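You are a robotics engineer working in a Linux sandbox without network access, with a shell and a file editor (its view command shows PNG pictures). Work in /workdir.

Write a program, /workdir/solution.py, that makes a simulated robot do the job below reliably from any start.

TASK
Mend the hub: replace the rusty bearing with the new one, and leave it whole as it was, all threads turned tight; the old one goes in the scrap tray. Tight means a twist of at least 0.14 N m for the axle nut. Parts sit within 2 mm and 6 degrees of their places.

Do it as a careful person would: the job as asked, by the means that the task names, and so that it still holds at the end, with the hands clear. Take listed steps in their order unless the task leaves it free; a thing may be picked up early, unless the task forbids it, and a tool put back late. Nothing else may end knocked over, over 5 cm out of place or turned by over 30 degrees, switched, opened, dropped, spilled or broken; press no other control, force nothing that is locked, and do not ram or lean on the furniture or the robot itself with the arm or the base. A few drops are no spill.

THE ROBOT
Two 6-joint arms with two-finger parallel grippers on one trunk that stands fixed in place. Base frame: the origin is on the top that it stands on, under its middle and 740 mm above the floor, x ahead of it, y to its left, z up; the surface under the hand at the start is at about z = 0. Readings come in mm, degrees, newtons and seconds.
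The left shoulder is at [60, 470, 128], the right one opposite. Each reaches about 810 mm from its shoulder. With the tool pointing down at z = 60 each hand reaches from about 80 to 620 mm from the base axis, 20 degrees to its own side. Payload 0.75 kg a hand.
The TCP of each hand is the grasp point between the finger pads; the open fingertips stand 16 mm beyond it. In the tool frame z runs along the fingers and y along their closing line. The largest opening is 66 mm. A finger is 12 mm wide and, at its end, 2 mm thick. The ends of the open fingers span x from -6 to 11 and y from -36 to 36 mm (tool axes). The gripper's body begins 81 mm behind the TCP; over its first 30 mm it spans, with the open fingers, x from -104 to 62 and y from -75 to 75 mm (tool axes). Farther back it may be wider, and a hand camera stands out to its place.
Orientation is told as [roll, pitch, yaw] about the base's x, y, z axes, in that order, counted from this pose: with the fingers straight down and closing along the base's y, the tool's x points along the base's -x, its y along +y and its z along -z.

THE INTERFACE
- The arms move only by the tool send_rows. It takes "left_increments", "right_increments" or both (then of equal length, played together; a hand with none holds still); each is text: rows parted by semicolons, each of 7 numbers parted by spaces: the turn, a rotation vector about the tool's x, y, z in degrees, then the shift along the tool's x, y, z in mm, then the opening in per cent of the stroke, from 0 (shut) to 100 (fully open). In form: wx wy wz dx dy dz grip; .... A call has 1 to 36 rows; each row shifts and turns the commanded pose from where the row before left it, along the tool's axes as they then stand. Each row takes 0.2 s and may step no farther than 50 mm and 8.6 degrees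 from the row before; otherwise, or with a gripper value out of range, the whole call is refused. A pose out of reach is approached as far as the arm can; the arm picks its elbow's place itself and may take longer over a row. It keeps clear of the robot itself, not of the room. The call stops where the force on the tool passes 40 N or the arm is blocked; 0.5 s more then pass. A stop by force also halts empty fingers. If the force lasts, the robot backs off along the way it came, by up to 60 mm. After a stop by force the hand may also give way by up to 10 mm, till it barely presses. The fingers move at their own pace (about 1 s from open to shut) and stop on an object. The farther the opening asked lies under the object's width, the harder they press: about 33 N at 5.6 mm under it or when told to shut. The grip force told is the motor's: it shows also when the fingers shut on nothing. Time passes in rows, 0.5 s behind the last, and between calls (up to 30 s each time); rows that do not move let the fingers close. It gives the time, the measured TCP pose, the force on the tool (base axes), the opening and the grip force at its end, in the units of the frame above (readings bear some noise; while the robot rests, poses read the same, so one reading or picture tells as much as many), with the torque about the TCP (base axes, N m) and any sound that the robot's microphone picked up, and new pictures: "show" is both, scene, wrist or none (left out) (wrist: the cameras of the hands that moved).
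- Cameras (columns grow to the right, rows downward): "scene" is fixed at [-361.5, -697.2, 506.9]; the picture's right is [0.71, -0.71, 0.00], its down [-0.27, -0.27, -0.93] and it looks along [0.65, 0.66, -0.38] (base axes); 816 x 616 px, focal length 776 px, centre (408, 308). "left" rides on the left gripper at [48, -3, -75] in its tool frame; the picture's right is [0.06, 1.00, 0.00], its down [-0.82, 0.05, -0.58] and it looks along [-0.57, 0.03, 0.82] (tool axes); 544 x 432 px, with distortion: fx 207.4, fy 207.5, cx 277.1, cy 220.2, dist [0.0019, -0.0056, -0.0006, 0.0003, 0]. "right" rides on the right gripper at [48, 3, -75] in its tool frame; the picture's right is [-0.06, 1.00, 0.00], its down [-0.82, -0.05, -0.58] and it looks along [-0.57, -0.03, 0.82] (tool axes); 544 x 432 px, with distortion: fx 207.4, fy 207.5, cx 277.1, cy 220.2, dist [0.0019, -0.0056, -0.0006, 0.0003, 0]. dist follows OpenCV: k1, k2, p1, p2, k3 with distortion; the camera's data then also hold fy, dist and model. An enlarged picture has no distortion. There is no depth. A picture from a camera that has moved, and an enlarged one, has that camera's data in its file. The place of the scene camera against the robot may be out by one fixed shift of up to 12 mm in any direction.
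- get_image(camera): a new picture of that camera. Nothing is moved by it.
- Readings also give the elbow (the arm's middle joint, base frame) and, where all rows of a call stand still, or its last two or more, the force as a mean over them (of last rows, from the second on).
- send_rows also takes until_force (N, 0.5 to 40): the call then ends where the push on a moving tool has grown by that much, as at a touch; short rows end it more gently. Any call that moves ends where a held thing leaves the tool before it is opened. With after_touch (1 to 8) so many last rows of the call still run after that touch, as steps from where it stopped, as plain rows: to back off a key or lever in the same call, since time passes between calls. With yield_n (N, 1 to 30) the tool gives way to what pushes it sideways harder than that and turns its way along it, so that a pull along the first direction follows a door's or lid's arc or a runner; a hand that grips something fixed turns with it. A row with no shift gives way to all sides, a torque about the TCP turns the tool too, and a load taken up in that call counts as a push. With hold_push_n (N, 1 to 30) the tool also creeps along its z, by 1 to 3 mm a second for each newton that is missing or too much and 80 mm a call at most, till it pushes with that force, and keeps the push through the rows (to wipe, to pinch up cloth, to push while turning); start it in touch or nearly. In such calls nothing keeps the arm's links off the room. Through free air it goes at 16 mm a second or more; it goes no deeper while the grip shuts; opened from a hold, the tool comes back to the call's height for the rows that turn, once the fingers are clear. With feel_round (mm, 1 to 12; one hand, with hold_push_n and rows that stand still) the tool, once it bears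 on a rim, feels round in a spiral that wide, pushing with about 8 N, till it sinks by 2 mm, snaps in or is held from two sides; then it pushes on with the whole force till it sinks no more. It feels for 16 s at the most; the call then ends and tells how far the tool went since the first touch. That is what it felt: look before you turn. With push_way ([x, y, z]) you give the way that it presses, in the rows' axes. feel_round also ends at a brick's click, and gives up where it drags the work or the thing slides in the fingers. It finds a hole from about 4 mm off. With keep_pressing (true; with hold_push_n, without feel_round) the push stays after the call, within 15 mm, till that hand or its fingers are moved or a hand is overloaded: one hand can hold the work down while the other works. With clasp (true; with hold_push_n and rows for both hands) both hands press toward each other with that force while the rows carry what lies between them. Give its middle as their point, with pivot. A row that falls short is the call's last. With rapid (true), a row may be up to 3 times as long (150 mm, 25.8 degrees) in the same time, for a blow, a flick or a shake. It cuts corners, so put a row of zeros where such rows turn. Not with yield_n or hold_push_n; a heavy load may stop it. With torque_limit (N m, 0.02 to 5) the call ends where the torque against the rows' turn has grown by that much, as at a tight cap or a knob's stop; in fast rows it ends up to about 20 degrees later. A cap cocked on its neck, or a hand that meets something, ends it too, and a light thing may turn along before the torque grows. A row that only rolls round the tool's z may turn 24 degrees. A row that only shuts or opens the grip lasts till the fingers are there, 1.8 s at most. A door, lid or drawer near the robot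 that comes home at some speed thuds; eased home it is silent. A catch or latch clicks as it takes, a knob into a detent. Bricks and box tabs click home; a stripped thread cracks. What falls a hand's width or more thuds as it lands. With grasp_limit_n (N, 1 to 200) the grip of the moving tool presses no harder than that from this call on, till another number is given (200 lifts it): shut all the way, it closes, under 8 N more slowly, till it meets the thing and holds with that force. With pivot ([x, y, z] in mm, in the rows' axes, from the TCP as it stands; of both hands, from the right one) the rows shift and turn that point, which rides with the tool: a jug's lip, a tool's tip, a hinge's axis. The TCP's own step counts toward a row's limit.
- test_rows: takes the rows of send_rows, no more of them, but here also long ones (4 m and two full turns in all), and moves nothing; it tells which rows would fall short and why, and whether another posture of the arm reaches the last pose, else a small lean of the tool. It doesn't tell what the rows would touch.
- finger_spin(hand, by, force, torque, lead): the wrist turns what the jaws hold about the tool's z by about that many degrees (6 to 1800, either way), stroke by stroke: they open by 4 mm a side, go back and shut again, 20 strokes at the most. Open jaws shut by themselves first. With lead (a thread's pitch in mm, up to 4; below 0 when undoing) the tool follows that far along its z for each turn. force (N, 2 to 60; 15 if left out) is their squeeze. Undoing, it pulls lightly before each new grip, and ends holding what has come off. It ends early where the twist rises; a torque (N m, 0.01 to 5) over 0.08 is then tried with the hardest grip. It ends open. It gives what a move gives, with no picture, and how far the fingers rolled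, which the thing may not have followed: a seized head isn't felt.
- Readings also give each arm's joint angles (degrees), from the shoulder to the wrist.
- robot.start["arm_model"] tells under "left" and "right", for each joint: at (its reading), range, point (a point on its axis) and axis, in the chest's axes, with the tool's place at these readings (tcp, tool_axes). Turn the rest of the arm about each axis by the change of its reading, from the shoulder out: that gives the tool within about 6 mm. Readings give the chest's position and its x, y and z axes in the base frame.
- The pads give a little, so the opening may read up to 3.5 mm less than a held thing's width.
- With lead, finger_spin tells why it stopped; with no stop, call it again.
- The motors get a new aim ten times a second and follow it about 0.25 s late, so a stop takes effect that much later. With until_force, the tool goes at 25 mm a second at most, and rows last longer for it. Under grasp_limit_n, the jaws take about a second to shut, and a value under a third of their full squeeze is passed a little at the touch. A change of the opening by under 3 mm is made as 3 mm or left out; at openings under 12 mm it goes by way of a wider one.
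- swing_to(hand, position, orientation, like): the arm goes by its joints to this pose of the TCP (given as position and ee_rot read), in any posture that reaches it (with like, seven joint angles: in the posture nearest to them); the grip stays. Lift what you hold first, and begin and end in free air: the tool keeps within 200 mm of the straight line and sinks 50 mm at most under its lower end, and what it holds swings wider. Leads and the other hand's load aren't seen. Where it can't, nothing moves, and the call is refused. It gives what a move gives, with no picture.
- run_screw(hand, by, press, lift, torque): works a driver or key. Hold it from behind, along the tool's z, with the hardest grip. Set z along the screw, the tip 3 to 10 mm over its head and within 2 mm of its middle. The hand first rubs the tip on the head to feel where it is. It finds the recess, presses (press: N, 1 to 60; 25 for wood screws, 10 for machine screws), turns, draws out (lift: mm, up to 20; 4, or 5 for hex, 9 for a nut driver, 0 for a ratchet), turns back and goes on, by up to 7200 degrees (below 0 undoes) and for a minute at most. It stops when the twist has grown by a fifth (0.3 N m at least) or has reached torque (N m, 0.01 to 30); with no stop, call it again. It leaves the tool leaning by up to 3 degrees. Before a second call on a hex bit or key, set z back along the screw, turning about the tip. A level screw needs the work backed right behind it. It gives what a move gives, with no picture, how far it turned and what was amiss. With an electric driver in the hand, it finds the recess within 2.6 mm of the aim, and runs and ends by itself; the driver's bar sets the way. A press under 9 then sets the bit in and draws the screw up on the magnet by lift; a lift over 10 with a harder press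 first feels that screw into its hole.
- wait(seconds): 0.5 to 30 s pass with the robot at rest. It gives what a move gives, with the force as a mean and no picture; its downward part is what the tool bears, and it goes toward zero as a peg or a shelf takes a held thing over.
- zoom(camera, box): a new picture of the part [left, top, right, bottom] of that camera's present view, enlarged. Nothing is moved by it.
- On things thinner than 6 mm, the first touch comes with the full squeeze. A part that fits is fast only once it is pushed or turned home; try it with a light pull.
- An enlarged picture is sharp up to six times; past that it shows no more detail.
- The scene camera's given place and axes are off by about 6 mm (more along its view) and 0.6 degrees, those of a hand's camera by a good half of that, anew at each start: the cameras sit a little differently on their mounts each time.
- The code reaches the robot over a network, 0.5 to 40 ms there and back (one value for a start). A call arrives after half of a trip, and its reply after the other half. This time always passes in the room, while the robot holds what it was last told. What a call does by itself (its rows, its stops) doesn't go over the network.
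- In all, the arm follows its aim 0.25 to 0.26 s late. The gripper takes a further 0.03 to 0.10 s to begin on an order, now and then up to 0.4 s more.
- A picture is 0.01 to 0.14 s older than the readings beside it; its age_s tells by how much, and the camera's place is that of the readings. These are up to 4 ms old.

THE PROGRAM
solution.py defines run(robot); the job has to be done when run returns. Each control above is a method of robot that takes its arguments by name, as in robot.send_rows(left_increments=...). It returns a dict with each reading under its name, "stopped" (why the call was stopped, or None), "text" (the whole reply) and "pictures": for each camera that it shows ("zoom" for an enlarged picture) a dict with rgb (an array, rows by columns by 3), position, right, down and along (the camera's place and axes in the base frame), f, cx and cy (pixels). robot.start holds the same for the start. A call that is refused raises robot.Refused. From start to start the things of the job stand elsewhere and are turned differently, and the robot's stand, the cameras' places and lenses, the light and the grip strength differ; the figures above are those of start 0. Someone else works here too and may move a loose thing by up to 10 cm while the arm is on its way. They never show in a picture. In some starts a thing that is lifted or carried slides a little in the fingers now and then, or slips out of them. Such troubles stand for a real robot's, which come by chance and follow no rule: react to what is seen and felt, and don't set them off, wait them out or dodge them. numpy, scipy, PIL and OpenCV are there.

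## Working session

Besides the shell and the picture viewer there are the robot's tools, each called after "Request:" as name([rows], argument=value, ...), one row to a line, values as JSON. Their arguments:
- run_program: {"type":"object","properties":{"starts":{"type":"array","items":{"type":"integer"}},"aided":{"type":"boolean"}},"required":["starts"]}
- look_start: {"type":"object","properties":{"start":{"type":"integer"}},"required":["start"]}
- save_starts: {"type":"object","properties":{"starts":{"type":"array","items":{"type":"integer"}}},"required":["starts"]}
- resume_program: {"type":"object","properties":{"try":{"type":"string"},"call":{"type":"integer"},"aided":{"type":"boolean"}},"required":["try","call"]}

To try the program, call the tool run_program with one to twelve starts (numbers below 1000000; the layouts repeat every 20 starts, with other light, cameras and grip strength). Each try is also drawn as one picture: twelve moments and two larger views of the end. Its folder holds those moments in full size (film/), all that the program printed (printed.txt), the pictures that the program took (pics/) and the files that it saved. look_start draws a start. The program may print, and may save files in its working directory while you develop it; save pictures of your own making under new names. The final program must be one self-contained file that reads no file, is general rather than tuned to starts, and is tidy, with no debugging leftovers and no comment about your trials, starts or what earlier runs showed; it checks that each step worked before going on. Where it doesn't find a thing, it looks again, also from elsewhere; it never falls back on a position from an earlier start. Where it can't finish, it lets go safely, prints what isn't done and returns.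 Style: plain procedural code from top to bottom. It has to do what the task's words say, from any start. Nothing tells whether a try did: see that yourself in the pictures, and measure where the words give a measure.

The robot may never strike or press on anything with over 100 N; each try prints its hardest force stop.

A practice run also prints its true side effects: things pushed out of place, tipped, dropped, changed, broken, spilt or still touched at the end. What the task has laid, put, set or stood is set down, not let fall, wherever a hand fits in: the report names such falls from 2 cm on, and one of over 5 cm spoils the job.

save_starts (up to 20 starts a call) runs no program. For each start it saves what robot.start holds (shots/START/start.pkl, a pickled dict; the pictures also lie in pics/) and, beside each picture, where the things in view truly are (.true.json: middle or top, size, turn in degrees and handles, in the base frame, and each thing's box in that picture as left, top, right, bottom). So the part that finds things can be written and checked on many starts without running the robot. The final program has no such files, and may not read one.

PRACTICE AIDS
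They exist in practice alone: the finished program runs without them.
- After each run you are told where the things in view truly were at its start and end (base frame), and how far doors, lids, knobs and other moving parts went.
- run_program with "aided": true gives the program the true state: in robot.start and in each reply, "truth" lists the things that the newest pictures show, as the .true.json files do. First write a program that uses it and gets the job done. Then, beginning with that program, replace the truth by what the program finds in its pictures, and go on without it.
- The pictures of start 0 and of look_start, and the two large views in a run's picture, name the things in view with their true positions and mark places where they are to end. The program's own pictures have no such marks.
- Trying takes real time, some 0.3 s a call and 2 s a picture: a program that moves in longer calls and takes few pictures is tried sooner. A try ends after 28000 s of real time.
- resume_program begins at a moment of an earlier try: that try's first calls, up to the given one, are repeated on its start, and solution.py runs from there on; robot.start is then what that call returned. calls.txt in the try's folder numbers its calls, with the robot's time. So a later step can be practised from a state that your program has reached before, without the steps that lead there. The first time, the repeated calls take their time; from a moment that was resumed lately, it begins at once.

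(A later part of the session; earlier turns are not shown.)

View /workdir/dev/a.png

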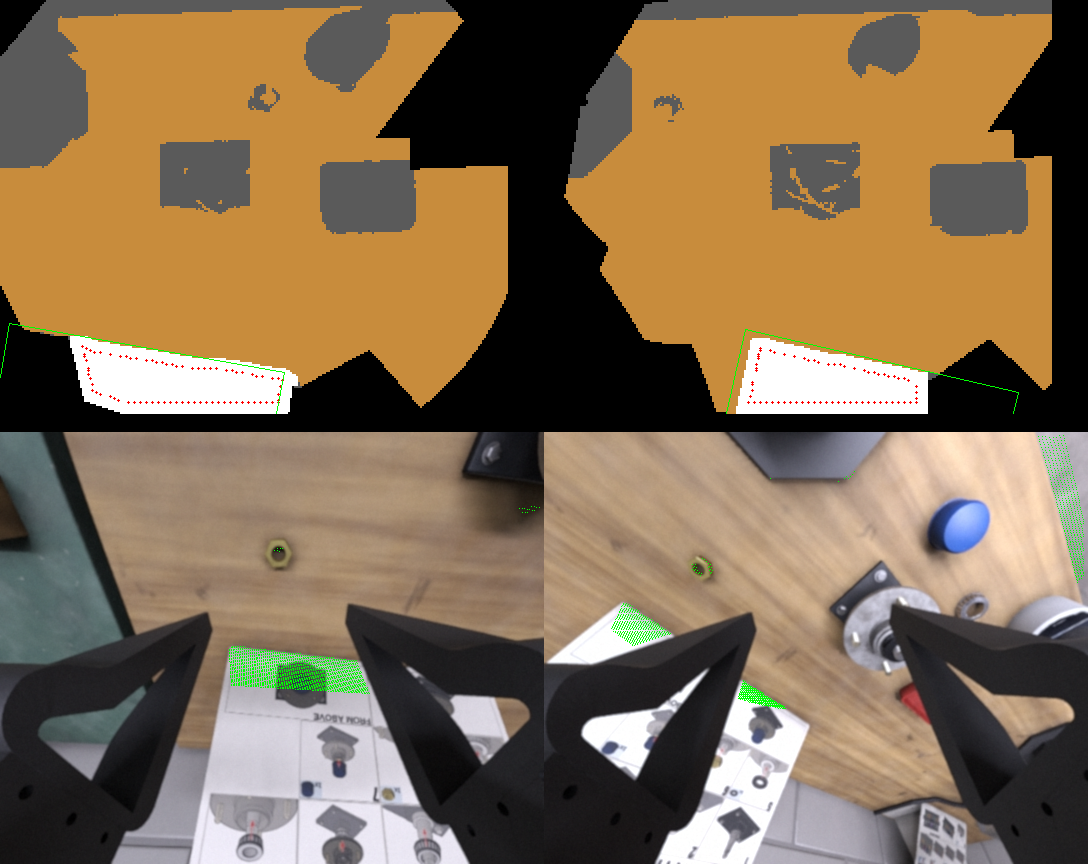

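```bash
cd /workdir/dev && wc -l *.py && cat geo.py shapes.py
```

```text
   248 arm.py
    25 c1.py
    23 c2.py
    32 c3.py
    42 c4.py
     9 c5.py
    69 c6.py
    12 c7.py
    28 c8.py
     6 c9.py
    56 dbg.py
    68 drive.py
    11 edit.py
    77 ex0.py
   250 geo.py
    85 harness.py
   479 job.py
    18 kin0.py
    10 lg.py
    18 lib0.py
     9 m1.py
    18 maps.py
     9 mont.py
   237 parts.py
   278 parts_old.py
    43 shapes.py
     5 solution_driver.py
   134 survey.py
    17 t1.py
     8 t2.py
    11 t3.py
    19 t4.py
    12 t5.py
     8 t6.py
     8 v1.py
    18 v10.py
     8 v11.py
    15 v12.py
    21 v13.py
    21 v14.py
    23 v2.py
    24 v3.py
     9 v4.py
    31 v5.py
    11 v6.py
    24 v7.py
    28 v8.py
     8 v9.py
    87 vis0.py
  2710 total
from types import SimpleNamespace

import cv2
import numpy as np
from scipy.optimize import least_squares
from scipy.spatial.transform import Rotation

UP = np.array([0.0, 0.0, 1.0])


# ---------------------------------------------------------------- poses (4 x 4, mm, degrees)

def frame(position=(0, 0, 0), turn=(0, 0, 0)):
    """A pose from a position and a rotation vector or matrix."""
    pose = np.eye(4)
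    turn = np.asarray(turn, float)
    pose[:3, :3] = turn if turn.ndim == 2 else Rotation.from_rotvec(turn, degrees=True).as_matrix()
    pose[:3, 3] = position
    return pose


def inverse(pose):
    return frame(-pose[:3, 3] @ pose[:3, :3], pose[:3, :3].T)


def carry(pose, points):
    return np.asarray(points, float) @ pose[:3, :3].T + pose[:3, 3]


def nudged(pose, step):
    """The pose shifted by step[:3] and turned about its own origin by step[3:], in base axes."""
    return frame(pose[:3, 3] + step[:3], frame(turn=step[3:])[:3, :3] @ pose[:3, :3])


def step_between(a, b):
    turn = Rotation.from_matrix(b[:3, :3] @ a[:3, :3].T).as_rotvec(degrees=True)
    return np.r_[b[:3, 3] - a[:3, 3], turn]


def raised(pose, height):
    return frame(pose[:3, 3] + height * UP, pose[:3, :3])


def tilt_of(pose):
    return np.degrees(np.arccos(np.clip(pose[2, 2], -1, 1)))


def azimuth(vector):
    return np.degrees(np.arctan2(vector[1], vector[0]))


def apart(a, b):
    """The level distance between two places."""
    return np.hypot(a[..., 0] - b[..., 0], a[..., 1] - b[..., 1])


def unit(vectors):
    return vectors / np.maximum(np.linalg.norm(vectors, axis=-1, keepdims=True), 1e-9)


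def wrap(angle, period=360.0):
    return (angle + period / 2) % period - period / 2


# ---------------------------------------------------------------- shapes of the parts

def solid(profile, sides=48, at=(0, 0), stretch=(1, 1), phase=0.0):
    """Faces and edges of a turned or prismatic shape.

    The profile runs outward over the top, down the wall and back underneath, as
    (radius, height, kind); kind 2 is a crease that shows, 1 shows only as an outline, 0 never.
    """
    radius, height, kind = np.array(profile, float).T
    angle = np.radians(phase) + np.arange(sides + 1) * 2 * np.pi / sides
    mesh = np.dstack([at[0] + stretch[0] * np.outer(radius, np.cos(angle)),
                      at[1] + stretch[1] * np.outer(radius, np.sin(angle)),
                      np.outer(height, np.ones(sides + 1))])
    faces = np.stack([mesh[:-1, :-1], mesh[1:, :-1], mesh[1:, 1:], mesh[:-1, 1:]], axis=2)
    normal = unit(np.cross(faces[:, :, 2] - faces[:, :, 0], faces[:, :, 3] - faces[:, :, 1]))
    edges = []
    for i in range(len(radius) - 1):
        for j in range(sides):
            if kind[i] and i:
                edges.append((mesh[i, j], mesh[i, j + 1], normal[i - 1, j], normal[i, j], kind[i]))
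            if kind[i] and abs(height[i] - height[i + 1]) > 3:
                edges.append((mesh[i, j], mesh[i + 1, j], normal[i, j - 1], normal[i, j], 1 + (sides == 6)))
    samples = []
    for a, b, one, other, sort in edges:
        length = np.linalg.norm(b - a)
        count = max(1, round(length / 2))
        samples += [np.r_[a + (b - a) * (k + 0.5) / count, (b - a) / length, one, other, sort] for k in range(count)]
    return {"faces": faces.reshape(-1, 4, 3), "edges": np.array(samples).reshape(-1, 13)}


def joined(*shapes):
    return {key: np.concatenate([shape[key] for shape in shapes]) for key in ("faces", "edges")}


def moved(shape, pose):
    edges = shape["edges"]
    turned = [edges[:, k:k + 3] @ pose[:3, :3].T for k in (3, 6, 9)]
    return {"faces": carry(pose, shape["faces"]),
            "edges": np.column_stack([carry(pose, edges[:, :3]), *turned, edges[:, 12]])}


def hidden(eye, points, faces):
    """Which points lie behind one of the faces."""
    faces, rays = faces - eye, points - eye
    normal = unit(np.cross(faces[:, 2] - faces[:, 0], faces[:, 3] - faces[:, 1]))
    offset = (normal * faces[:, 0]).sum(1)
    faces, normal, offset = faces[offset < 0], normal[offset < 0], offset[offset < 0]
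    behind = rays @ normal.T * (1 - 1.0 / np.linalg.norm(rays, axis=1))[:, None] < offset
    for k in range(4):
        behind &= rays @ np.cross(faces[:, k], faces[:, (k + 1) % 4]).T <= 0
    return behind.any(1)


# ---------------------------------------------------------------- pictures

def camera_pose(picture):
    axes = np.column_stack([picture["right"], picture["down"], picture["along"]])
    return frame(picture["position"], Rotation.from_matrix(axes).as_matrix())


def make_view(picture, pose, blinds=np.zeros((0, 4, 3))):
    """A picture with its camera's pose and the faces (the fingers) that stand in its way."""
    tone = cv2.GaussianBlur(100 * np.log(picture["rgb"].astype(np.float32) + 30), (0, 0), 0.7)
    return dict(picture, pose=pose, tone=tone, blinds=blinds)


def project(view, points):
    local = carry(inverse(view["pose"]), points)
    depth = np.maximum(local[..., 2], 1e-3)
    x, y = np.clip(local[..., 0] / depth, -2, 2), np.clip(local[..., 1] / depth, -2, 2)
    if "dist" in view:
        k1, k2, p1, p2, k3 = view["dist"]
        r2 = x * x + y * y
        gain = 1 + r2 * (k1 + r2 * (k2 + r2 * k3))
        x, y = (x * gain + 2 * p1 * x * y + p2 * (r2 + 2 * x * x),
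                y * gain + p1 * (r2 + 2 * y * y) + 2 * p2 * x * y)
    return np.stack([view["f"] * x + view["cx"], view.get("fy", view["f"]) * y + view["cy"]], axis=-1) - 0.5


def ground(view, pixel, height):
    """Where the line of sight through a pixel meets a level plane."""
    ray = view["pose"][:3, :3] @ [(pixel[0] + 0.5 - view["cx"]) / view["f"], (pixel[1] + 0.5 - view["cy"]) / view["f"], 1]
    eye = view["pose"][:3, 3]
    return eye + ray * (height - eye[2]) / min(ray[2], -1e-3)


def inside(view, pixels, margin=3):
    size = np.array(view["rgb"].shape[1::-1])
    return ((pixels > margin) & (pixels < size - 1 - margin)).all(-1)


def sample(image, pixels):
    pixels = pixels.astype(np.float32)
    return cv2.remap(image, pixels[..., 0], pixels[..., 1], cv2.INTER_LINEAR, borderMode=cv2.BORDER_REPLICATE)


def visible_edges(view, shape, pose, others=()):
    """Points and directions (in the shape's own frame) of the edges that the view should show."""
    placed = moved(shape, pose)
    edges, eye = placed["edges"], view["pose"][:3, 3]
    sight = unit(eye - edges[:, :3])
    one, other = (sight * edges[:, 6:9]).sum(1), (sight * edges[:, 9:12]).sum(1)
    shown = (one * other < 0) | ((edges[:, 12] == 2) & (one > 0) & (other > 0))
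    shown = np.flatnonzero(shown & inside(view, project(view, edges[:, :3])))
    faces = np.concatenate([placed["faces"], view["blinds"]] + [carry(p, s["faces"]) for s, p in others])
    return shape["edges"][shown[~hidden(eye, edges[shown, :3], faces)], :6]


def edge_normals(view, pose, edges):
    pixels = project(view, carry(pose, edges[:, :3]))
    along = unit(project(view, carry(pose, edges[:, :3] + 0.1 * edges[:, 3:])) - pixels)
    return pixels, along[:, ::-1] * [-1, 1]


def nearest_edges(view, pixels, normals, reach):
    """Distance along each normal to the picture's edge there, and that edge's strength."""
    steps = np.arange(-np.ceil(reach) - 1, np.ceil(reach) + 1.1, 0.5)
    line = pixels[:, None] + steps[:, None] * normals[:, None]
    aside = (normals[:, ::-1] * [-1, 1])[:, None]
    tone = sum(sample(view["tone"], line + k * aside) for k in (-1.2, 0, 1.2)) / 3
    slope = np.linalg.norm(tone[:, 2:] - tone[:, :-2], axis=2)
    peaks = slope[:, 1:-1] * ((slope[:, 1:-1] >= slope[:, 2:]) & (slope[:, 1:-1] > slope[:, :-2]))
    best = np.argmax(np.sqrt(peaks) * np.exp(-0.5 * (steps[2:-2] / reach) ** 2), axis=1)
    a, b, c = (slope[np.arange(len(best)), best + k] for k in range(3))
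    return steps[2:-2][best] + np.clip(0.25 * (a - c) / np.minimum(a - 2 * b + c, -1e-6), -0.5, 0.5), b * peaks.any(1)


def best_shifts(view, shape, pose, span, others=(), count=1, plane=(0, 1)):
    """The pose shifted along two axes, by up to span mm, so that its edges match best: (score, pose) pairs."""
    edges = visible_edges(view, shape, pose, others)
    if len(edges) < 12:
        return [(0.0, pose)]
    edges = edges[::1 + len(edges) // 160]
    pitch = span / 20
    steps = np.arange(-20, 21) * pitch
    shifts = np.dstack(np.meshgrid(steps, steps)).reshape(-1, 2) @ np.eye(3)[list(plane)]
    pixels = project(view, carry(pose, edges[:, :3]) + shifts[:, None])
    normals = edge_normals(view, pose, edges)[1]
    blur = max(0.6, 0.5 * pitch * view["f"] / np.linalg.norm(pose[:3, 3] - view["pose"][:3, 3]))
    tone = cv2.GaussianBlur(view["tone"], (0, 0), blur)
    slope = np.linalg.norm(sample(tone, pixels + blur * normals) - sample(tone, pixels - blur * normals), axis=2)
    score = (slope / (slope + 15)).mean(1).reshape(41, 41)
    score = (score * (score == cv2.dilate(score, np.ones((5, 5))))).ravel()
    return [(score[k], frame(shifts[k]) @ pose) for k in np.argsort(-score)[:count]]


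def fit(view, shape, pose, slack, others=(), reach=2.5):
    """Draw a shape onto the picture's edges, from up to reach mm off.

    slack holds how far it may plausibly shift and turn from the given pose. Returns the pose,
    the share of its edge points that the picture confirms, and how many points the view shows.
    """
    scale = view["f"] / np.linalg.norm(pose[:3, 3] - view["pose"][:3, 3])
    step, last = np.zeros(6), max(1.2, 0.45 * scale)
    for width in np.geomspace(max(last, reach * scale), last, 4).tolist() + [last]:
        edges = visible_edges(view, shape, nudged(pose, step), others)
        if len(edges) < 12:
            return pose, 0.0, 12
        pixels, normals = edge_normals(view, nudged(pose, step), edges)
        offset, strength = nearest_edges(view, pixels, normals, width)
        aim = (pixels * normals).sum(1) + offset
        weight = np.clip((strength - 2) / 10, 0, 1)
        for _ in range(4):
            tries = [project(view, carry(nudged(pose, step + d), edges[:, :3])) for d in np.eye(7, 6, -1) * 0.02]
            miss, *rest = [aim - (t * normals).sum(1) for t in tries]
            gains = (miss - np.array(rest)).T / 0.02
            trust = weight / (1 + (3 * miss / width) ** 2) / (0.8 * last) ** 2
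            prior = 1 / np.square(slack)
            step = step + np.linalg.solve(gains.T * trust @ gains + np.diag(prior), gains.T @ (trust * miss) - prior * step)
    good = (np.abs(miss) < 0.55 * last) & (weight > 0.3)
    return nudged(pose, step), good.mean(), len(good)


def best_turn(view, shape, pose, span, others=()):
    """The pose turned about its own axis, by up to span degrees, so that its edges match the picture best."""
    edges = visible_edges(view, shape, pose, others)
    edges = edges[np.abs(edges[:, 0] * edges[:, 3] + edges[:, 1] * edges[:, 4]) + np.abs(edges[:, 5]) > 0.9]
    if len(edges) < 6:
        return pose
    tone = cv2.GaussianBlur(view["tone"], (0, 0), 0.7)
    poses, scores = [pose @ frame(turn=(0, 0, angle)) for angle in np.linspace(-span, span, 31)], []
    for turned in poses:
        pixels, normals = edge_normals(view, turned, edges)
        slope = np.linalg.norm(sample(tone, (pixels + normals)[None]) - sample(tone, (pixels - normals)[None]), axis=2)
        scores.append((slope / (slope + 15)).mean())
    return poses[int(np.argmax(scores))]
from geo import *

ROOT2 = np.sqrt(2)
PLATE = solid([(0, 10, 0), (0.99 * ROOT2, 10, 0), (ROOT2, 9.5, 1), (ROOT2, 1.3, 1), (0, 1.3, 0)],
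              4, stretch=(50, 70), phase=45)
BLOCK = solid([(0, 36, 0), (20 * ROOT2, 36, 0), (20 * ROOT2, 10, 0)], 4, phase=45)
SPINDLE = solid([(0, 109, 0), (6.9, 109, 2), (8, 107.5, 1), (8, 95, 0), (9.5, 93.5, 1), (9.5, 73, 1),
                 (12.5, 60, 0), (12.5, 42, 0), (18, 42, 1), (18, 36, 0)], 32)
STUD_PLACES = [(x, y) for x in (-36.1, 36.1) for y in (-36.1, 36.1)]
STUDS = [solid([(0, 39.8, 0), (4, 39.8, 2), (5, 38.1, 1), (5, 16.7, 0)], 12, at=place) for place in STUD_PLACES]
HUB = joined(solid([(14.35, 0, 0), (14.35, 33.8, 2), (17.75, 33.8, 2), (22, 40, 0), (24.5, 40, 0), (25.2, 39, 0),
                    (25.2, 34, 0), (28.5, 34, 0), (28.5, 18.7, 0), (31, 16.7, 0), (65, 16.7, 1), (66, 15.7, 1),
                    (66, 7.8, 1), (65, 6.8, 1), (28, 6.8, 0), (28, 0, 0), (14.35, 0, 0)]), *STUDS)
CAP = solid([(0, 38, 0), (24.35, 36.9, 2), (27.4, 31.8, 1), (27.4, 2.6, 1), (28.2, 2.6, 1), (28.8, 2, 1),
             (28.8, 0.5, 1), (28.2, 0, 1), (25.6, 0, 2), (25.6, 34, 0), (0, 34, 0)])
NUT = joined(solid([(11.7, 13, 0), (15, 13, 1), (15.88, 12, 1), (15.88, 0.8, 1), (15, 0, 1), (11.7, 0, 0)], 6),
             solid([(11.7, 0, 0), (9.75, 0, 2), (8.45, 1.3, 2), (8.45, 13, 2), (11.7, 13, 0)], 24))
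WASHER = solid([(8.5, 0.9, 0), (8.5, 3.1, 1), (9.3, 4, 1), (18.6, 4, 1), (19.35, 3.1, 1), (19.35, 0.9, 1),
                (18.6, 0, 1), (9.3, 0, 1), (8.5, 0.9, 1), (8.5, 3.1, 0)])
SMALL = solid([(9.9, 0, 0), (9.9, 15, 2), (18.2, 15, 1), (19, 14.2, 1), (19, 12.8, 1), (16.6, 1.9, 1), (15.2, 0, 2),
               (9.9, 0, 2), (9.9, 15, 0)])
BEARING = solid([(13, 1.2, 0), (13.2, 15, 2), (18.65, 15, 2), (20.05, 13.1, 1), (22.35, 2, 1), (22.35, 1, 1),
                 (21.6, 0, 1), (14.2, 0, 2), (13, 1.2, 2), (13.2, 15, 0)])
STAND = joined(SPINDLE, BLOCK, PLATE)
CAPPED = joined(moved(HUB, frame((0, 0, 47))), moved(CAP, frame((0, 0, 81))))
UNIT = joined(CAPPED, PLATE, BLOCK)
FINGER = np.array([(8.6, 0.1, 16), (23.5, 34.2, -62), (-32.3, 8.1, -70), (-1.8, 0, 16)])  # outline, from the pad's face


def finger_faces(gap):
    """What the fingers hide from the hand's camera, with a margin."""
    corners = FINGER + [(0.8, -0.6, 0.8), (1.5, 0, 0), (0, -2.5, 0), (-0.8, -0.6, 0.8)] + np.array([0, gap / 2, 0])
    return np.array([(corners * [1, side, 1])[::order] for side in (-1, 1) for order in (-1, 1)])


def finger_edges(gap):
    edges = []
    for side in (-1, 1):
        corners = (FINGER + [0, gap / 2, 0]) * [1, side, 1]
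        for a, b, first, last, count in ((0, 3, 0.2, 0.8, 10), (0, 1, 0.03, 0.4, 14), (3, 2, 0.03, 0.4, 14)):
            way = corners[b] - corners[a]
            edges += [np.r_[corners[a] + share * way, unit(way), UP, -UP, 1] for share in np.linspace(first, last, count)]
    return np.array(edges)
```

```bash
cd /workdir/dev && cat arm.py survey.py
```

```text
from geo import *
from shapes import *

# ---------------------------------------------------------------- the right arm

DOWN = np.diag([-1.0, 1.0, -1.0])
JOINTS = [0, 1, 3, 4, 5, 6]
FRICTION = np.array([0.30, 0.50, 0.50, 0.17, 0.16, 0.20])  # degrees by which each joint trails its command
OUT_OF_REACH = "out of reach"
rig = SimpleNamespace()


def read_pose(reply, hand):
    turn = Rotation.from_euler("xyz", reply[hand + "_ee_rot"], degrees=True).as_matrix()
    return frame(reply[hand + "_position"], turn @ DOWN)


def upright(position, yaw):
    """The tool pointing straight down."""
    return frame(position, frame(turn=(0, 0, yaw))[:3, :3] @ DOWN)


def leaning(tool, angle):
    """The tool swung about the line between its fingertips; above 0 the camera's side goes down."""
    return tool @ frame((0, 0, 14), (0, -angle, 0)) @ frame((0, 0, -14))


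def heading(position):
    """The yaw at which the wrist is not rolled when the tool stands at this position."""
    return azimuth(position[:2] - rig.shoulder[:2])


def yaw_of(tool):
    return heading(tool[:3, 3]) + wrap(azimuth(tool[:3, 1]) - 90 - heading(tool[:3, 3]))


def chain(joints):
    """The tool's pose at these joint angles, and how it changes with each of them."""
    pose, axes, points = frame(rig.chest), [], []
    for axis, point, angle in zip(rig.axes, rig.points, joints - rig.rest):
        axes.append(pose[:3, :3] @ axis)
        points.append(carry(pose, point))
        turn = cv2.Rodrigues(axis * np.radians(angle))[0]
        pose = pose @ frame(point - turn @ point, turn)
    pose = pose @ rig.rest_tool
    return pose, np.hstack([np.radians(np.cross(axes, pose[:3, 3] - points)), axes]).T


def joints_for(goal, joints):
    for _ in range(30):
        pose, gains = chain(joints)
        change = np.linalg.lstsq(gains, step_between(pose, goal), rcond=1e-4)[0]
        joints = joints + change / max(1, np.abs(change).max() / 20)
        if np.abs(change).max() < 0.05:
            break
    return joints


def note(reply):
    """Take in a reading; rig.tool is where the tool truly is."""
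    rig.reply, rig.gap = reply, reply["right_finger_gap"]
    rig.joints = joints_for(read_pose(reply, "right"), np.array(reply["right_joint angles"])[JOINTS])
    rig.tool = chain(rig.joints + rig.zero)[0]


def connect(robot):
    model, picture = robot.start["arm_model"]["right"], robot.start["pictures"]["right"]
    rig.robot, rig.chest = robot, np.array(robot.start["chest position"])
    rig.axes, rig.points = unit(np.array(model["axis"])[JOINTS]), np.array(model["point"])[JOINTS]
    rig.rest, rig.limits = np.array(model["at"])[JOINTS], np.array(model["range"])[JOINTS].T
    rig.rest_tool = frame(model["tcp"], Rotation.from_matrix(np.transpose(model["tool_axes"])).as_matrix())
    rig.shoulder = rig.chest + rig.points[1]
    rig.command = read_pose(robot.start, "right")
    rig.lens, rig.mount = picture, inverse(rig.command) @ camera_pose(picture)
    rig.zero, rig.grip, rig.load, rig.heard = np.zeros(6), 100, 0.0, ""
    rig.lead = np.outer([-1, 1], FRICTION)
    note(robot.start)


def rows_through(poses, grip):
    rows = []
    for a, b in zip(poses, poses[1:]):
        step = step_between(np.eye(4), inverse(a) @ b)
        rows.append(" ".join(f"{value:.3f}" for value in (*step[3:], *step[:3], grip)))
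    return "; ".join(rows)


def line(start, goal, pace, turn_pace=6.0):
    """Poses in even steps along the straight way to the goal."""
    step = step_between(start, goal)
    count = int(np.ceil(max(np.linalg.norm(step[:3]) / pace, np.linalg.norm(step[3:]) / turn_pace, 0.1)))
    return [nudged(start, step * (k + 1) / count) for k in range(count)]


def play(commands, **options):
    """Send commanded poses; returns why the arm stopped, if it did, and raises if a held part is lost."""
    for k in range(0, len(commands), 36):
        batch = [rig.command] + commands[k:k + 36]
        note(rig.robot.send_rows(right_increments=rows_through(batch, rig.grip), **options))
        stopped, rig.command = rig.reply["stopped"], batch[-1]
        if stopped:
            rig.command = read_pose(rig.reply, "right")
            rig.lead += np.clip(rig.lead.mean(0), -2, 2) - rig.lead.mean(0)
        elif OUT_OF_REACH in rig.reply["text"]:
            stopped, rig.command = OUT_OF_REACH, chain(rig.joints + rig.lead.mean(0))[0]
        rig.heard += rig.reply["text"].partition("heard:")[2].partition("\n")[0]
        if rig.load and (abs(rig.gap - rig.load) > 6 or "left the tool" in (stopped or "")):
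            rig.load = 0.0
            raise RuntimeError("it slipped out of the fingers")
        if stopped:
            return stopped
    return None


def follow(poses, twist=0.0, onward=False, ease=False):
    """Lead the tool through true poses, each joint commanded ahead by what sag and friction take.

    The way begins where the tool is or, if onward, where it was last meant to be. With a twist
    the wrist then rocks by so many degrees, which keeps a close fit from binding. With ease the
    lead for friction is then taken back, so that the joints do not creep on.
    """
    commands = [rig.command]
    rig.aim = rig.aim if onward else rig.joints
    for pose in poses:
        aim = joints_for(pose, rig.aim + rig.zero) - rig.zero
        rig.way, rig.aim = np.sign(aim - rig.aim) * (np.abs(aim - rig.aim) > (0.02 if onward else 0.07)), aim
        ahead = rig.lead.mean(0) + rig.way * (rig.lead[1] - rig.lead[0]) / 2
        commands += line(commands[-1], chain(aim + ahead)[0], 48, 8.4)
    commands += [commands[-1] @ frame(turn=(0, 0, twist * side)) for side in (1, 0, -1, 0) if twist]
    commands += [commands[-1]] * 2 + [chain(rig.aim + rig.lead.mean(0))[0]] if ease else []
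    return play(commands[1:])


def learn_lead(gain, other_way):
    """Correct the lead of the joints that moved by a share of how far they stayed behind."""
    change = gain * np.clip(rig.aim - rig.joints, -1.5, 1.5) * (rig.way != 0)
    rig.lead += change * np.where([rig.way < 0, rig.way > 0], 1, other_way)
    half = np.clip((rig.lead[1] - rig.lead[0]) / 2, 0.4 * FRICTION, 1.6 * FRICTION)
    rig.lead = rig.lead.mean(0) + np.outer([-1, 1], half)


def off_by(goal):
    """How far the fingertips are from where the goal has them: a degree counts as a millimetre."""
    tip = frame((0, 0, 16))
    return np.abs(step_between(rig.tool @ tip, goal @ tip)).max()


def in_reach(goal):
    """Whether the arm can come down to this pose clear of its body, with the joints off their limits."""
    straight = heading(goal[:3, 3])
    joints = joints_for(goal, np.array([straight, 0, 60, 0, 80, straight - yaw_of(goal)]))
    free = (joints > rig.limits[0] + 8) & (joints < rig.limits[1] - 8)
    if np.abs(step_between(chain(joints)[0], goal)).max() > 1 or not free.all() or joints[4] < 20:
        return False
    way = [rig.command, upright(goal[:3, 3] + 100 * UP, straight)]
    way += [chain(joints_for(raised(goal, height), joints) - rig.zero)[0] for height in (60, -6)]
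    return "3" not in rig.robot.test_rows(right_increments=rows_through(way, rig.grip))["text"].partition("(")[0]


def reach_lean(place):
    """How far the tool has to lean to get down to a place that is very far from the shoulder or very near it."""
    distance = apart(place, rig.shoulder)
    return np.clip((distance - 545) / 3.5, 0, 25) - np.clip((175 - distance) / 2.5, 0, 15)


def unwind(goal):
    """Roll the wrist to the goal's yaw beforehand where the short way round could pass its limit."""
    angle = yaw_of(rig.tool) - heading(rig.tool[:3, 3]) - yaw_of(goal) + heading(goal[:3, 3])
    if abs(angle) > 100:
        roll(angle)


def move(goal, within=2.0, pace=25.0):
    """Go straight to a pose through free air and creep up on it."""
    unwind(goal)
    far = off_by(goal) > 15
    for attempt in range(12):
        stopped = follow(line(rig.tool, goal, pace), ease=within < 1)
        if off_by(goal) > {None: 25, OUT_OF_REACH: 4 * within}.get(stopped, 0):
            raise RuntimeError(f"the arm did not get through ({stopped or 'it fell short'})")
        if stopped or rig.reply["right_contact_force"][2] > 18:
            break
        learn_lead(*((0.9, 1.0) if attempt == 0 and far else (0.6, 0.2)))
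        if off_by(goal) < within * (1 + attempt / 8):
            break
    return attempt


def creep(goal, give=3.0, stride=2.5, free=0.0, twist=0.0):
    """Go to a pose in short steps; ends early, with False, once something holds the tool back by give mm.

    While it is held back by less than free mm the way counts as free and the joints' lead is corrected.
    """
    way, rig.aim = unit(goal[:3, 3] - rig.tool[:3, 3]), rig.joints
    for pose in line(rig.tool, goal, stride, 2.0):
        stopped = follow([pose], twist, onward=True)
        lag, push = (pose[:3, 3] - rig.tool[:3, 3]) @ way, -way @ rig.reply["right_contact_force"]
        if stopped or lag > give + 4 * (push < 7.5):
            return False
        if lag < free:
            learn_lead(0.4, 0.5)
    return True


def relax():
    """Take the push off the tool where it stands."""
    follow([rig.tool])


def set_grip(opening):
    """Open the fingers to so many mm, or shut them (0) with the full squeeze."""
    rig.grip, rig.load = float(np.clip(opening / 0.66, 0, 100)), 0.0
    play([rig.command])


def roll(degrees, advance=0.0, pace=20.0, **options):
    """Turn the wrist alone (above 0 tightens) while the tool goes ahead by advance mm."""
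    count = int(np.ceil(max(abs(degrees) / pace, 0.1)))
    step, commands = frame((0, 0, advance / count), (0, 0, degrees / count)), [rig.command]
    for _ in range(count):
        commands.append(commands[-1] @ step)
    return play(commands[1:], **options)


def look(at=None, size=0.0):
    """A picture from the hand, enlarged round a place so that it spans size mm."""
    camera = rig.tool @ rig.mount
    if at is None:
        picture = rig.robot.get_image(camera="right")["pictures"]["right"]
    else:
        limit = np.array(rig.lens["rgb"].shape[1::-1])
        half = np.clip(0.5 * size * rig.lens["f"] / np.linalg.norm(at - camera[:3, 3]), 45, 215) * limit / limit[1]
        middle = np.clip(project(dict(rig.lens, pose=camera), at), half, limit - half)
        box = [int(value) for value in (*(middle - half), *(middle + half))]
        picture = rig.robot.zoom(camera="right", box=box)["pictures"]["zoom"]
    return make_view(picture, camera, carry(rig.tool, finger_faces(rig.gap)))


def measure_mount():
    """Find the camera's true place on the gripper from the outline of the open fingers."""
    view = dict(look(carry(rig.tool, (0, 0, 10)), 95), blinds=np.zeros((0, 4, 3)))
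    shape, found = {"faces": view["blinds"], "edges": finger_edges(66)}, []
    for _, pose in best_shifts(view, shape, rig.tool, 8, count=3):
        found.append(fit(view, shape, pose, [4, 4, 4, 0.3, 0.3, 0.3], reach=4))
    pose, share, _ = max(found, key=lambda entry: entry[1])
    if share > 0.7:
        rig.mount = inverse(pose) @ view["pose"]
    return share
from arm import *

# ---------------------------------------------------------------- finding the work

CLEAR = 155.0  # height of the TCP at which the empty hand passes over everything
work = SimpleNamespace()


def colour_mask(rgb, colour):
    red, green, blue = np.moveaxis(cv2.blur(rgb, (3, 3)).astype(float) + 5, -1, 0)
    if colour == "blue":
        return (blue > 1.5 * red) & (blue > 1.1 * green) & (blue > 50)
    return (red > 1.9 * green) & (red > 1.9 * blue) & (red > 50) & (green < 1.25 * blue)


def blobs(view, colour, height, least, most):
    """Places of the patches of a colour that are least to most mm across, the largest first."""
    _, _, stats, middles = cv2.connectedComponentsWithStats(colour_mask(view["rgb"], colour).astype(np.uint8))
    found = []
    for area, middle in sorted(zip(stats[1:, 4], middles[1:].tolist()), reverse=True)[:8]:
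        place = ground(view, middle, height)
        across = np.sqrt(area) * carry(inverse(view["pose"]), place)[2] / view["f"]
        if least < across < most and np.linalg.norm(place - rig.shoulder) < 750:
            found.append(place)
    return found


def sight_unit(guess, doubt):
    """Measure the capped hub from where the hand is; a good sighting is kept for calibrate()."""
    view, found = look(carry(guess, (0, 0, 70)), 170 + 2 * doubt), []
    for _, pose in best_shifts(view, CAPPED, guess, doubt, count=3):
        pose = fit(view, CAPPED, pose, [8, 8, 8, 3, 3, 1], reach=2 + doubt / 5)[0]
        found.append(fit(view, UNIT, best_turn(view, UNIT, pose, 15), [8, 8, 8, 3, 3, 4]))
    pose, share, _ = max(found, key=lambda entry: entry[1])
    if share > 0.45:
        work.sightings.append((rig.joints, inverse(view["pose"]) @ pose))
        calibrate()
    return share


def calibrate():
    """Find the joints' zero errors and the spindle's place that agree best with all sightings."""
    middle = frame((0, 0, 90))

    def misses(values):
        zero, stand = np.r_[0, values[:5]], frame((*values[5:7], 0), (0, 0, values[7]))
        errors = [step_between(stand @ middle, chain(joints + zero)[0] @ rig.mount @ seen @ middle)
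                  / [1, 1, 1.5, 0.6, 0.6, 1] * 150 / np.linalg.norm((seen @ middle)[:3, 3])
                  for joints, seen in work.sightings]
        return np.r_[np.ravel(errors), values[:5] / [2, 2, 5, 4, 5]]

    joints, seen = work.sightings[-1]
    pose = chain(joints + rig.zero)[0] @ rig.mount @ seen
    first = np.r_[rig.zero[1:], pose[:2, 3], azimuth(pose[:, 0])]
    values = least_squares(misses, first, loss="soft_l1", x_scale="jac").x
    rig.zero, work.stand = np.r_[0, values[:5]], frame((*values[5:7], 0), (0, 0, values[7]))
    note(rig.reply)
    return misses(values)


def travel(goal, within=2.0):
    """Bring the empty hand to a pose, passing above all the work."""
    if apart(rig.tool[:3, 3], goal[:3, 3]) > 12:
        for pose in (rig.tool, goal):
            if pose[2, 3] < CLEAR - 5:
                move(raised(pose, CLEAR - pose[2, 3]), within=6)
    move(goal, within)


def hover(place, height):
    """Stand the tool over a place, or as near as is easy to reach, with the wrist not rolled."""
    outward = place[:2] - rig.shoulder[:2]
    position = np.r_[rig.shoulder[:2] + unit(outward) * np.clip(np.linalg.norm(outward), 170, 520), height]
    travel(upright(position, heading(position)), within=6)


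def park_left_hand():
    """Draw the idle hand back to its own side, where it is out of the right hand's way."""
    pose = read_pose(rig.robot.start, "left")
    goal = frame((290, 450, pose[2, 3] + 20), pose[:3, :3])
    for _ in range(4):
        if pose[1, 3] > 350:
            return
        pose = read_pose(rig.robot.send_rows(left_increments=rows_through([pose] + line(pose, goal, 25), 100)), "left")
    raise RuntimeError("the left hand is in the way")


def find_unit():
    work.sightings = []
    for place in ((150, -290), (200, -170), (80, -230), (260, -320), (180, -50)):
        hover(place, 270)
        measure_mount()
        for cap in blobs(look(), "blue", 108, 35, 85):
            cap[2] = 0
            hover(cap - 30 * unit((cap - rig.shoulder) * [1, 1, 0]), 230)
            for seen in blobs(look(), "blue", 110, 35, 85)[:1]:
                if sight_unit(frame(seen * [1, 1, 0]), 20) > 0.45:
                    return
    raise RuntimeError("the hub was not found")


CELL = 3.0
CELLS = np.dstack(np.meshgrid(np.arange(-90, 530, CELL), np.arange(-500, 260, CELL), 0.0, indexing="ij"))


def table_cells(view):
    """Which cells of the table a view shows, and which of them are bare wood."""
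    eye, pixels = view["pose"][:3, 3], project(view, CELLS)
    seen = inside(view, pixels) & (np.linalg.norm((CELLS - eye)[..., :2], axis=2) < 1.3 * eye[2])
    seen[seen] = ~hidden(eye, CELLS[seen], view["blinds"])
    rgb = sample(cv2.blur(view["rgb"], (2, 2)), pixels)
    warmth = -np.diff(np.log(rgb + 4.0), axis=2)
    usual = np.percentile(warmth[seen], 60, axis=0) if seen.any() else np.zeros(2)
    warm = warmth > usual * np.where(rgb[..., :1] > 230, [0.0, 0.3], 0.42)
    return seen, seen & (warm & (warmth < usual + 0.25)).all(2) & (rgb[..., 0] > 45)


def survey():
    """Look at the hub and the table round it from several sides: calibrates the arm and maps the free wood."""
    middle = work.stand[:3, 3]
    ahead = unit((middle - rig.shoulder) * [1, 1, 0])
    maps, trays = [], []
    for forward, left, height in ((-100, 100, 200), (-150, 0, 170), (-120, -110, 200), (0, -120, 200),
                                  (130, 0, 240), (0, 0, 190), (0, 0, 155)):
        position = middle + forward * ahead + left * np.cross(UP, ahead) + height * UP
        move(upright(position, azimuth(middle - position) if left else heading(position)), within=6)
        sight_unit(work.stand, 6)
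        view = look()
        maps.append(table_cells(view))
        trays += blobs(view, "red", 14, 60, 170)[:1]
    if len(work.sightings) < 4 or not trays:
        raise RuntimeError("the hub or the scrap tray was not seen well enough")
    work.seen, work.bare = np.any(maps, axis=0)
    work.tray, work.axis = np.median(trays, axis=0), work.stand[:2, 3]
```

```bash
cd /workdir/dev && cat parts.py
```

```text
from survey import *

# ---------------------------------------------------------------- where the parts are

# seat: height of the foot when fitted; width: as the fingers read it; tips: height of the fingertips over
# the foot; tilts: those at which the part can come to rest after a fall.
PARTS = {
    "dust cap": dict(shape=CAP, seat=81, height=38, radius=28.8, width=54.4, tips=7, tilts=(0, 91, 180)),
    "axle nut": dict(shape=NUT, seat=98, height=13, radius=15.6, width=26.4, tips=2.2, tilts=(0, 90, 180)),
    "washer": dict(shape=WASHER, seat=94, height=4, radius=19, width=36.8, tips=1.2, tilts=(0,)),
    "outer bearing": dict(shape=SMALL, seat=79, height=15, radius=19, width=36.8, tips=10, tilts=(0, 72, 180)),
    "hub": dict(shape=HUB, seat=47, height=40, radius=66, width=56.6, tips=21, tilts=(0,)),
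    "rusty bearing": dict(shape=BEARING, seat=42, height=15, radius=22.5, width=43.8, tips=-2, tilts=(0, 108, 180)),
    "new bearing": dict(shape=BEARING, seat=42, height=15, radius=22.5, width=43.8, tips=-2, tilts=(0, 108, 180)),
}
SPINDLE_TOP = 109.0
LOOKOUTS = [(-20, -170), (110, -110), (-130, -70), (0, 0), (90, 60), (-50, 110), (-130, -210), (120, -250), (0, 200)]


def centre(name, pose):
    return carry(pose, (0, 0, PARTS[name]["height"] / 2))


def lowest(name, pose):
    return carry(pose, PARTS[name]["shape"]["faces"])[..., 2].min()


def on_spindle(name):
    return name in work.poses and apart(work.poses[name][:3, 3], work.axis) < 9


def in_tray(place):
    return apart(place, work.tray) < 60


def obstacles(name):
    """Everything known but this part, as upright cylinders (x, y, radius, top)."""
    found = [(0, 0, 50, 80), (0, 0, 30, 400), (*rig.shoulder[:2], 105, 20), (*rig.shoulder[:2], 70, 250)]
    found += [(work.tray[0], work.tray[1] + y, 58, 28) for y in (-25, 25)]
    things = [(work.stand, [(0, 0, 12, 109), (0, 0, 27, 42), (0, -20, 51, 10), (0, 20, 51, 10)]
               + [(x, y, 16, 16) for x in (-37, 37) for y in (-57, 57)])]
    for other, pose in work.poses.items():
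        if other == "hub" != name:
            things.append((pose, [(0, 0, 66, 16.7), (0, 0, 28.5, 40)] + [(x, y, 5, 40) for x, y in STUD_PLACES]))
        elif other != name:
            things.append((pose, [(0, 0, PARTS[other]["radius"], PARTS[other]["height"])]))
    for pose, cylinders in things:
        found += [(*carry(pose, (x, y, 0))[:2], radius, pose[2, 3] + top) for x, y, radius, top in cylinders]
    return np.array(found)


def covers(name, place):
    """The things near a place that may hide a part, as (shape, pose) pairs."""
    things = [(PARTS[other]["shape"], pose) for other, pose in work.poses.items() if other != name]
    return [(shape, pose) for shape, pose in things + [(STAND, work.stand)] if apart(pose[:3, 3], place) < 130]


def redness(view, pose):
    rgb = sample(view["rgb"], project(view, carry(pose, BEARING["faces"].mean(1)))[None])[0] + 4.0
    return np.median(np.log(rgb[:, 0] / rgb[:, 1]))


def locate(name, view, guesses, doubt, slack, others, plane=(0, 1)):
    """A part sought in a view within doubt mm of the guesses.

    Returns its pose, the share of its edges that are confirmed, and a merit that grows with their number.
    """
    shape, found = PARTS[name]["shape"], []
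    shifted = [entry for guess in guesses for entry in best_shifts(view, shape, guess, doubt, others, 2, plane)]
    for _, pose in sorted(shifted, key=lambda entry: -entry[0])[:2 + len(guesses) // 2]:
        if name == "hub":
            pose = best_turn(view, shape, fit(view, shape, pose, np.r_[slack[:5], 0.1], others)[0], 45, others)
        if name == "axle nut":
            pose = best_turn(view, shape, pose, 30, others)
        pose, share, count = fit(view, shape, pose, slack, others, reach=1.5 + doubt / 20)
        found.append((pose, share, (share - 0.45) * np.sqrt(count)))
    return max(found, key=lambda entry: entry[2])


def measure(name, doubt=6.0, rise=0.4):
    """Look at a resting part from where the hand is and note its pose; tells whether it was there."""
    guess = work.poses[name]
    view = look(centre(name, guess), 2 * (PARTS[name]["radius"] + doubt) + 20)
    slack = [3, 3, rise, 2 * rise, 2 * rise, 3]
    pose, share, _ = locate(name, view, [guess], doubt, slack, covers(name, guess[:3, 3]))
    if share > 0.45:
        work.poses[name] = pose
    if share > 0.7 and on_spindle(name) and name in ("axle nut", "washer", "outer bearing"):
        work.axis = (work.axis + pose[:2, 3]) / 2
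    return share > 0.45


def measure_held(name):
    """Look at how the part lies in the fingers, where it can slide along the pads and swing between them."""
    view = look(centre(name, rig.tool @ work.held), 2 * PARTS[name]["radius"] + 40)
    view = dict(view, pose=rig.mount, blinds=finger_faces(rig.gap))
    pose, share, _ = locate(name, view, [work.held], 3, [2, 1, 1.5, 2, 3, 3], (), (0, 2))
    if share < 0.7:
        guesses = [nudged(work.held, np.array([0, 0, 0, 0, swing, 0])) for swing in (0, -10, 10, -20, 20)]
        slid, more, _ = locate(name, view, guesses, 12, [3, 1, 3, 2, 6, 3], (), (0, 2))
        pose, share = (slid, more) if more > share + 0.05 else (pose, share)
    if share < 0.4:
        raise RuntimeError("it is not seen in the fingers")
    work.held = pose


def closed(mask, size):
    return cv2.morphologyEx(np.pad(mask, size).astype(np.uint8), cv2.MORPH_CLOSE, np.ones((size, size)))[size:-size, size:-size] > 0


def patches(mask):
    count, labels = cv2.connectedComponents(mask.astype(np.uint8))
    return [labels == label for label in range(1, count) if (labels == label).sum() * CELL ** 2 > 120]


def depth_in(mask):
    return CELL * cv2.distanceTransform(np.pad(mask, 1).astype(np.uint8), cv2.DIST_L2, 5)[1:-1, 1:-1]


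def map_large_things():
    """Note the cells of whatever large thing stands beside the work, such as the leaflet, and fence it in."""
    known = obstacles(None)
    taken = work.seen & (depth_in(work.bare) < 4) & (apart(CELLS[:, :, None], known) > known[:, 2] + 12).all(2)
    taken = cv2.morphologyEx(taken.astype(np.uint8), cv2.MORPH_OPEN, np.ones((5, 5)))
    work.large = np.zeros_like(work.bare)
    for patch in patches(taken):
        work.large |= patch & (depth_in(patch).max() > 30)
    fence = CELLS[np.abs(depth_in(work.large) - 18) < CELL / 2][::3]
    work.tall = np.column_stack([fence[:, :2], np.zeros(len(fence)), np.full(len(fence), 400)])


def strange_cells(view, name):
    """The cells that a view shows past all known things, and those of them that are not bare wood."""
    seen, bare = table_cells(view)
    eye = view["pose"][:3, 3]
    toward = (eye - CELLS)[..., :2] / eye[2]
    for x, y, radius, top in obstacles(name):
        offset = [x, y] - CELLS[..., :2]
        height = np.clip((offset * toward).sum(2) / np.maximum((toward ** 2).sum(2), 1e-9), 0, top)
        seen &= np.linalg.norm(offset - height[..., None] * toward, axis=2) > radius + 4
    return seen, seen & ~bare


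def strangers(view, name):
    """Places on the table where the view shows something small that is not accounted for."""
    seen, strange = strange_cells(view, name)
    table, found = closed(work.bare, 19), []
    for patch in patches(closed(strange, 3) | work.large):
        middle, border = CELLS[patch].mean(0), (cv2.dilate(patch.astype(np.uint8), np.ones((7, 7))) > 0) & ~patch
        compact = apart(CELLS[patch], middle).max() < PARTS[name]["radius"] + PARTS[name]["height"] + 8
        beside_trunk = middle[0] < 90 and middle[1] > -np.sqrt(max(90 ** 2 - middle[0] ** 2, 0))
        if compact and not beside_trunk and table[patch].mean() > 0.4 and (seen & ~strange)[border].mean() > 0.35:
            found.append(ground(view, project(view, middle), PARTS[name]["height"] / 2) * [1, 1, 0])
    return found


def standing(name, place, turn):
    """The pose in which a part that is turned so rests on a level place."""
    return frame(place - np.r_[centre(name, turn)[:2], lowest(name, turn)]) @ turn


def rests(name, place, tilt):
    """The poses in which a part that is tilted so can rest on a level place."""
    yaws = range(0, 360, 10) if tilt % 180 else (0, 20, 40) if name == "axle nut" else (0,)
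    return [standing(name, place, frame(turn=(0, 0, yaw)) @ frame(turn=(tilt, 0, 0))) for yaw in yaws]


def recognise(name, view, places, tilts, doubt):
    """Seek a part that rests on one of these places at one of these tilts; returns as locate() does."""
    found = []
    for tilt in tilts:
        guesses = [pose for place in places for pose in rests(name, place, tilt)]
        pose, share, merit = locate(name, view, guesses, doubt, [4, 4, 1, 0.4, 0.4, 6], covers(name, places[0]))
        countersunk = name == "axle nut" and tilt == 180  # this face shows nearly all the edges of the other too
        found.append((pose, share, merit * (1.3 if countersunk else 1)))
    return max(found, key=lambda entry: entry[2])


def identify(name, place, doubt=25):
    """Look at something from two sides and note which loose part it is; True if it is the one sought."""
    hover(place, CLEAR)
    view = look(place + 10 * UP, 2 * (PARTS[name]["radius"] + doubt) + 40)
    loose = [other for other, pose in work.poses.items() if not (on_spindle(other) or in_tray(pose[:3, 3]))]
    found = [(name, *recognise(name, view, [place], PARTS[name]["tilts"], doubt))]
    found += [(other, *recognise(other, view, [place], (0,), doubt)) for other in loose]
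    other, pose, _, merit = max(found, key=lambda entry: entry[3])
    if merit < 0.8:
        return False
    tone = redness(view, pose)
    if name == "rusty bearing" and PARTS[other]["shape"] is BEARING:
        other = name if in_tray(place) or tone > work.steel + 0.09 else "new bearing"
    before, work.poses = work.poses, {**work.poses, other: pose}
    roll(70)
    if not measure(other, 6, rise=1.0):
        work.poses = before
    elif other == "new bearing" and on_spindle("rusty bearing"):
        work.steel = tone
    return name in work.poses


def seek_on_stand(name):
    """Look for a part on the spindle, on the hub's flange and on the plate."""
    foot = np.r_[work.axis, 0]
    view, others = look(foot + 70 * UP, 220), covers(name, foot)
    heights = np.arange(PARTS[name]["seat"], SPINDLE_TOP + 3, 3.2)
    guesses = [frame(foot + height * UP, work.stand[:3, :3]) for height in heights]
    found = [locate(name, view, guesses, 2, [1, 1, 1.5, 3, 3, 3], others)]
    perches = [carry(work.stand, (x, y, 10)) for x in (-33, 33) for y in (-50, 0, 50)]
    if on_spindle("hub"):
        perches = [carry(work.poses["hub"] @ frame(turn=(0, 0, yaw)), (52, 0, 16.7)) for yaw in range(0, 360, 45)]
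    if name != "hub":
        found.append(recognise(name, view, perches, PARTS[name]["tilts"][::2], 25))
    pose, share, merit = max(found, key=lambda entry: entry[2])
    if share > 0.55 and merit > 1.2:
        work.poses[name] = pose
    return name in work.poses


def find(name, last):
    """Search for a part, first where it last was and then from all round the stand."""
    work.poses.pop(name, None)
    middle, tried = work.stand[:3, 3], []
    if name == "rusty bearing" and apart(last, work.tray) < 140 and identify(name, work.tray * [1, 1, 0] + 4 * UP, 50):
        return
    shift = carry(frame(turn=(0, 0, 137 * work.attempt)), (20, 0, 0))
    for place, height in [(last, 190)] + [(middle + shift + (x, y, 0), 230) for x, y in LOOKOUTS]:
        try:
            hover(place, height)
            if apart(place, middle) < 165 and apart(last, middle) < 130 and seek_on_stand(name):
                return
            for stranger in sorted(strangers(look(), name), key=lambda stranger: apart(stranger, last))[:3]:
                tried.append(stranger)
                if all(apart(stranger, other) > 12 for other in tried[:-1]) and identify(name, stranger):
                    return
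        except RuntimeError as mishap:
            print(f"While looking for the {name}: {mishap}")
    raise RuntimeError("it cannot be found")
```

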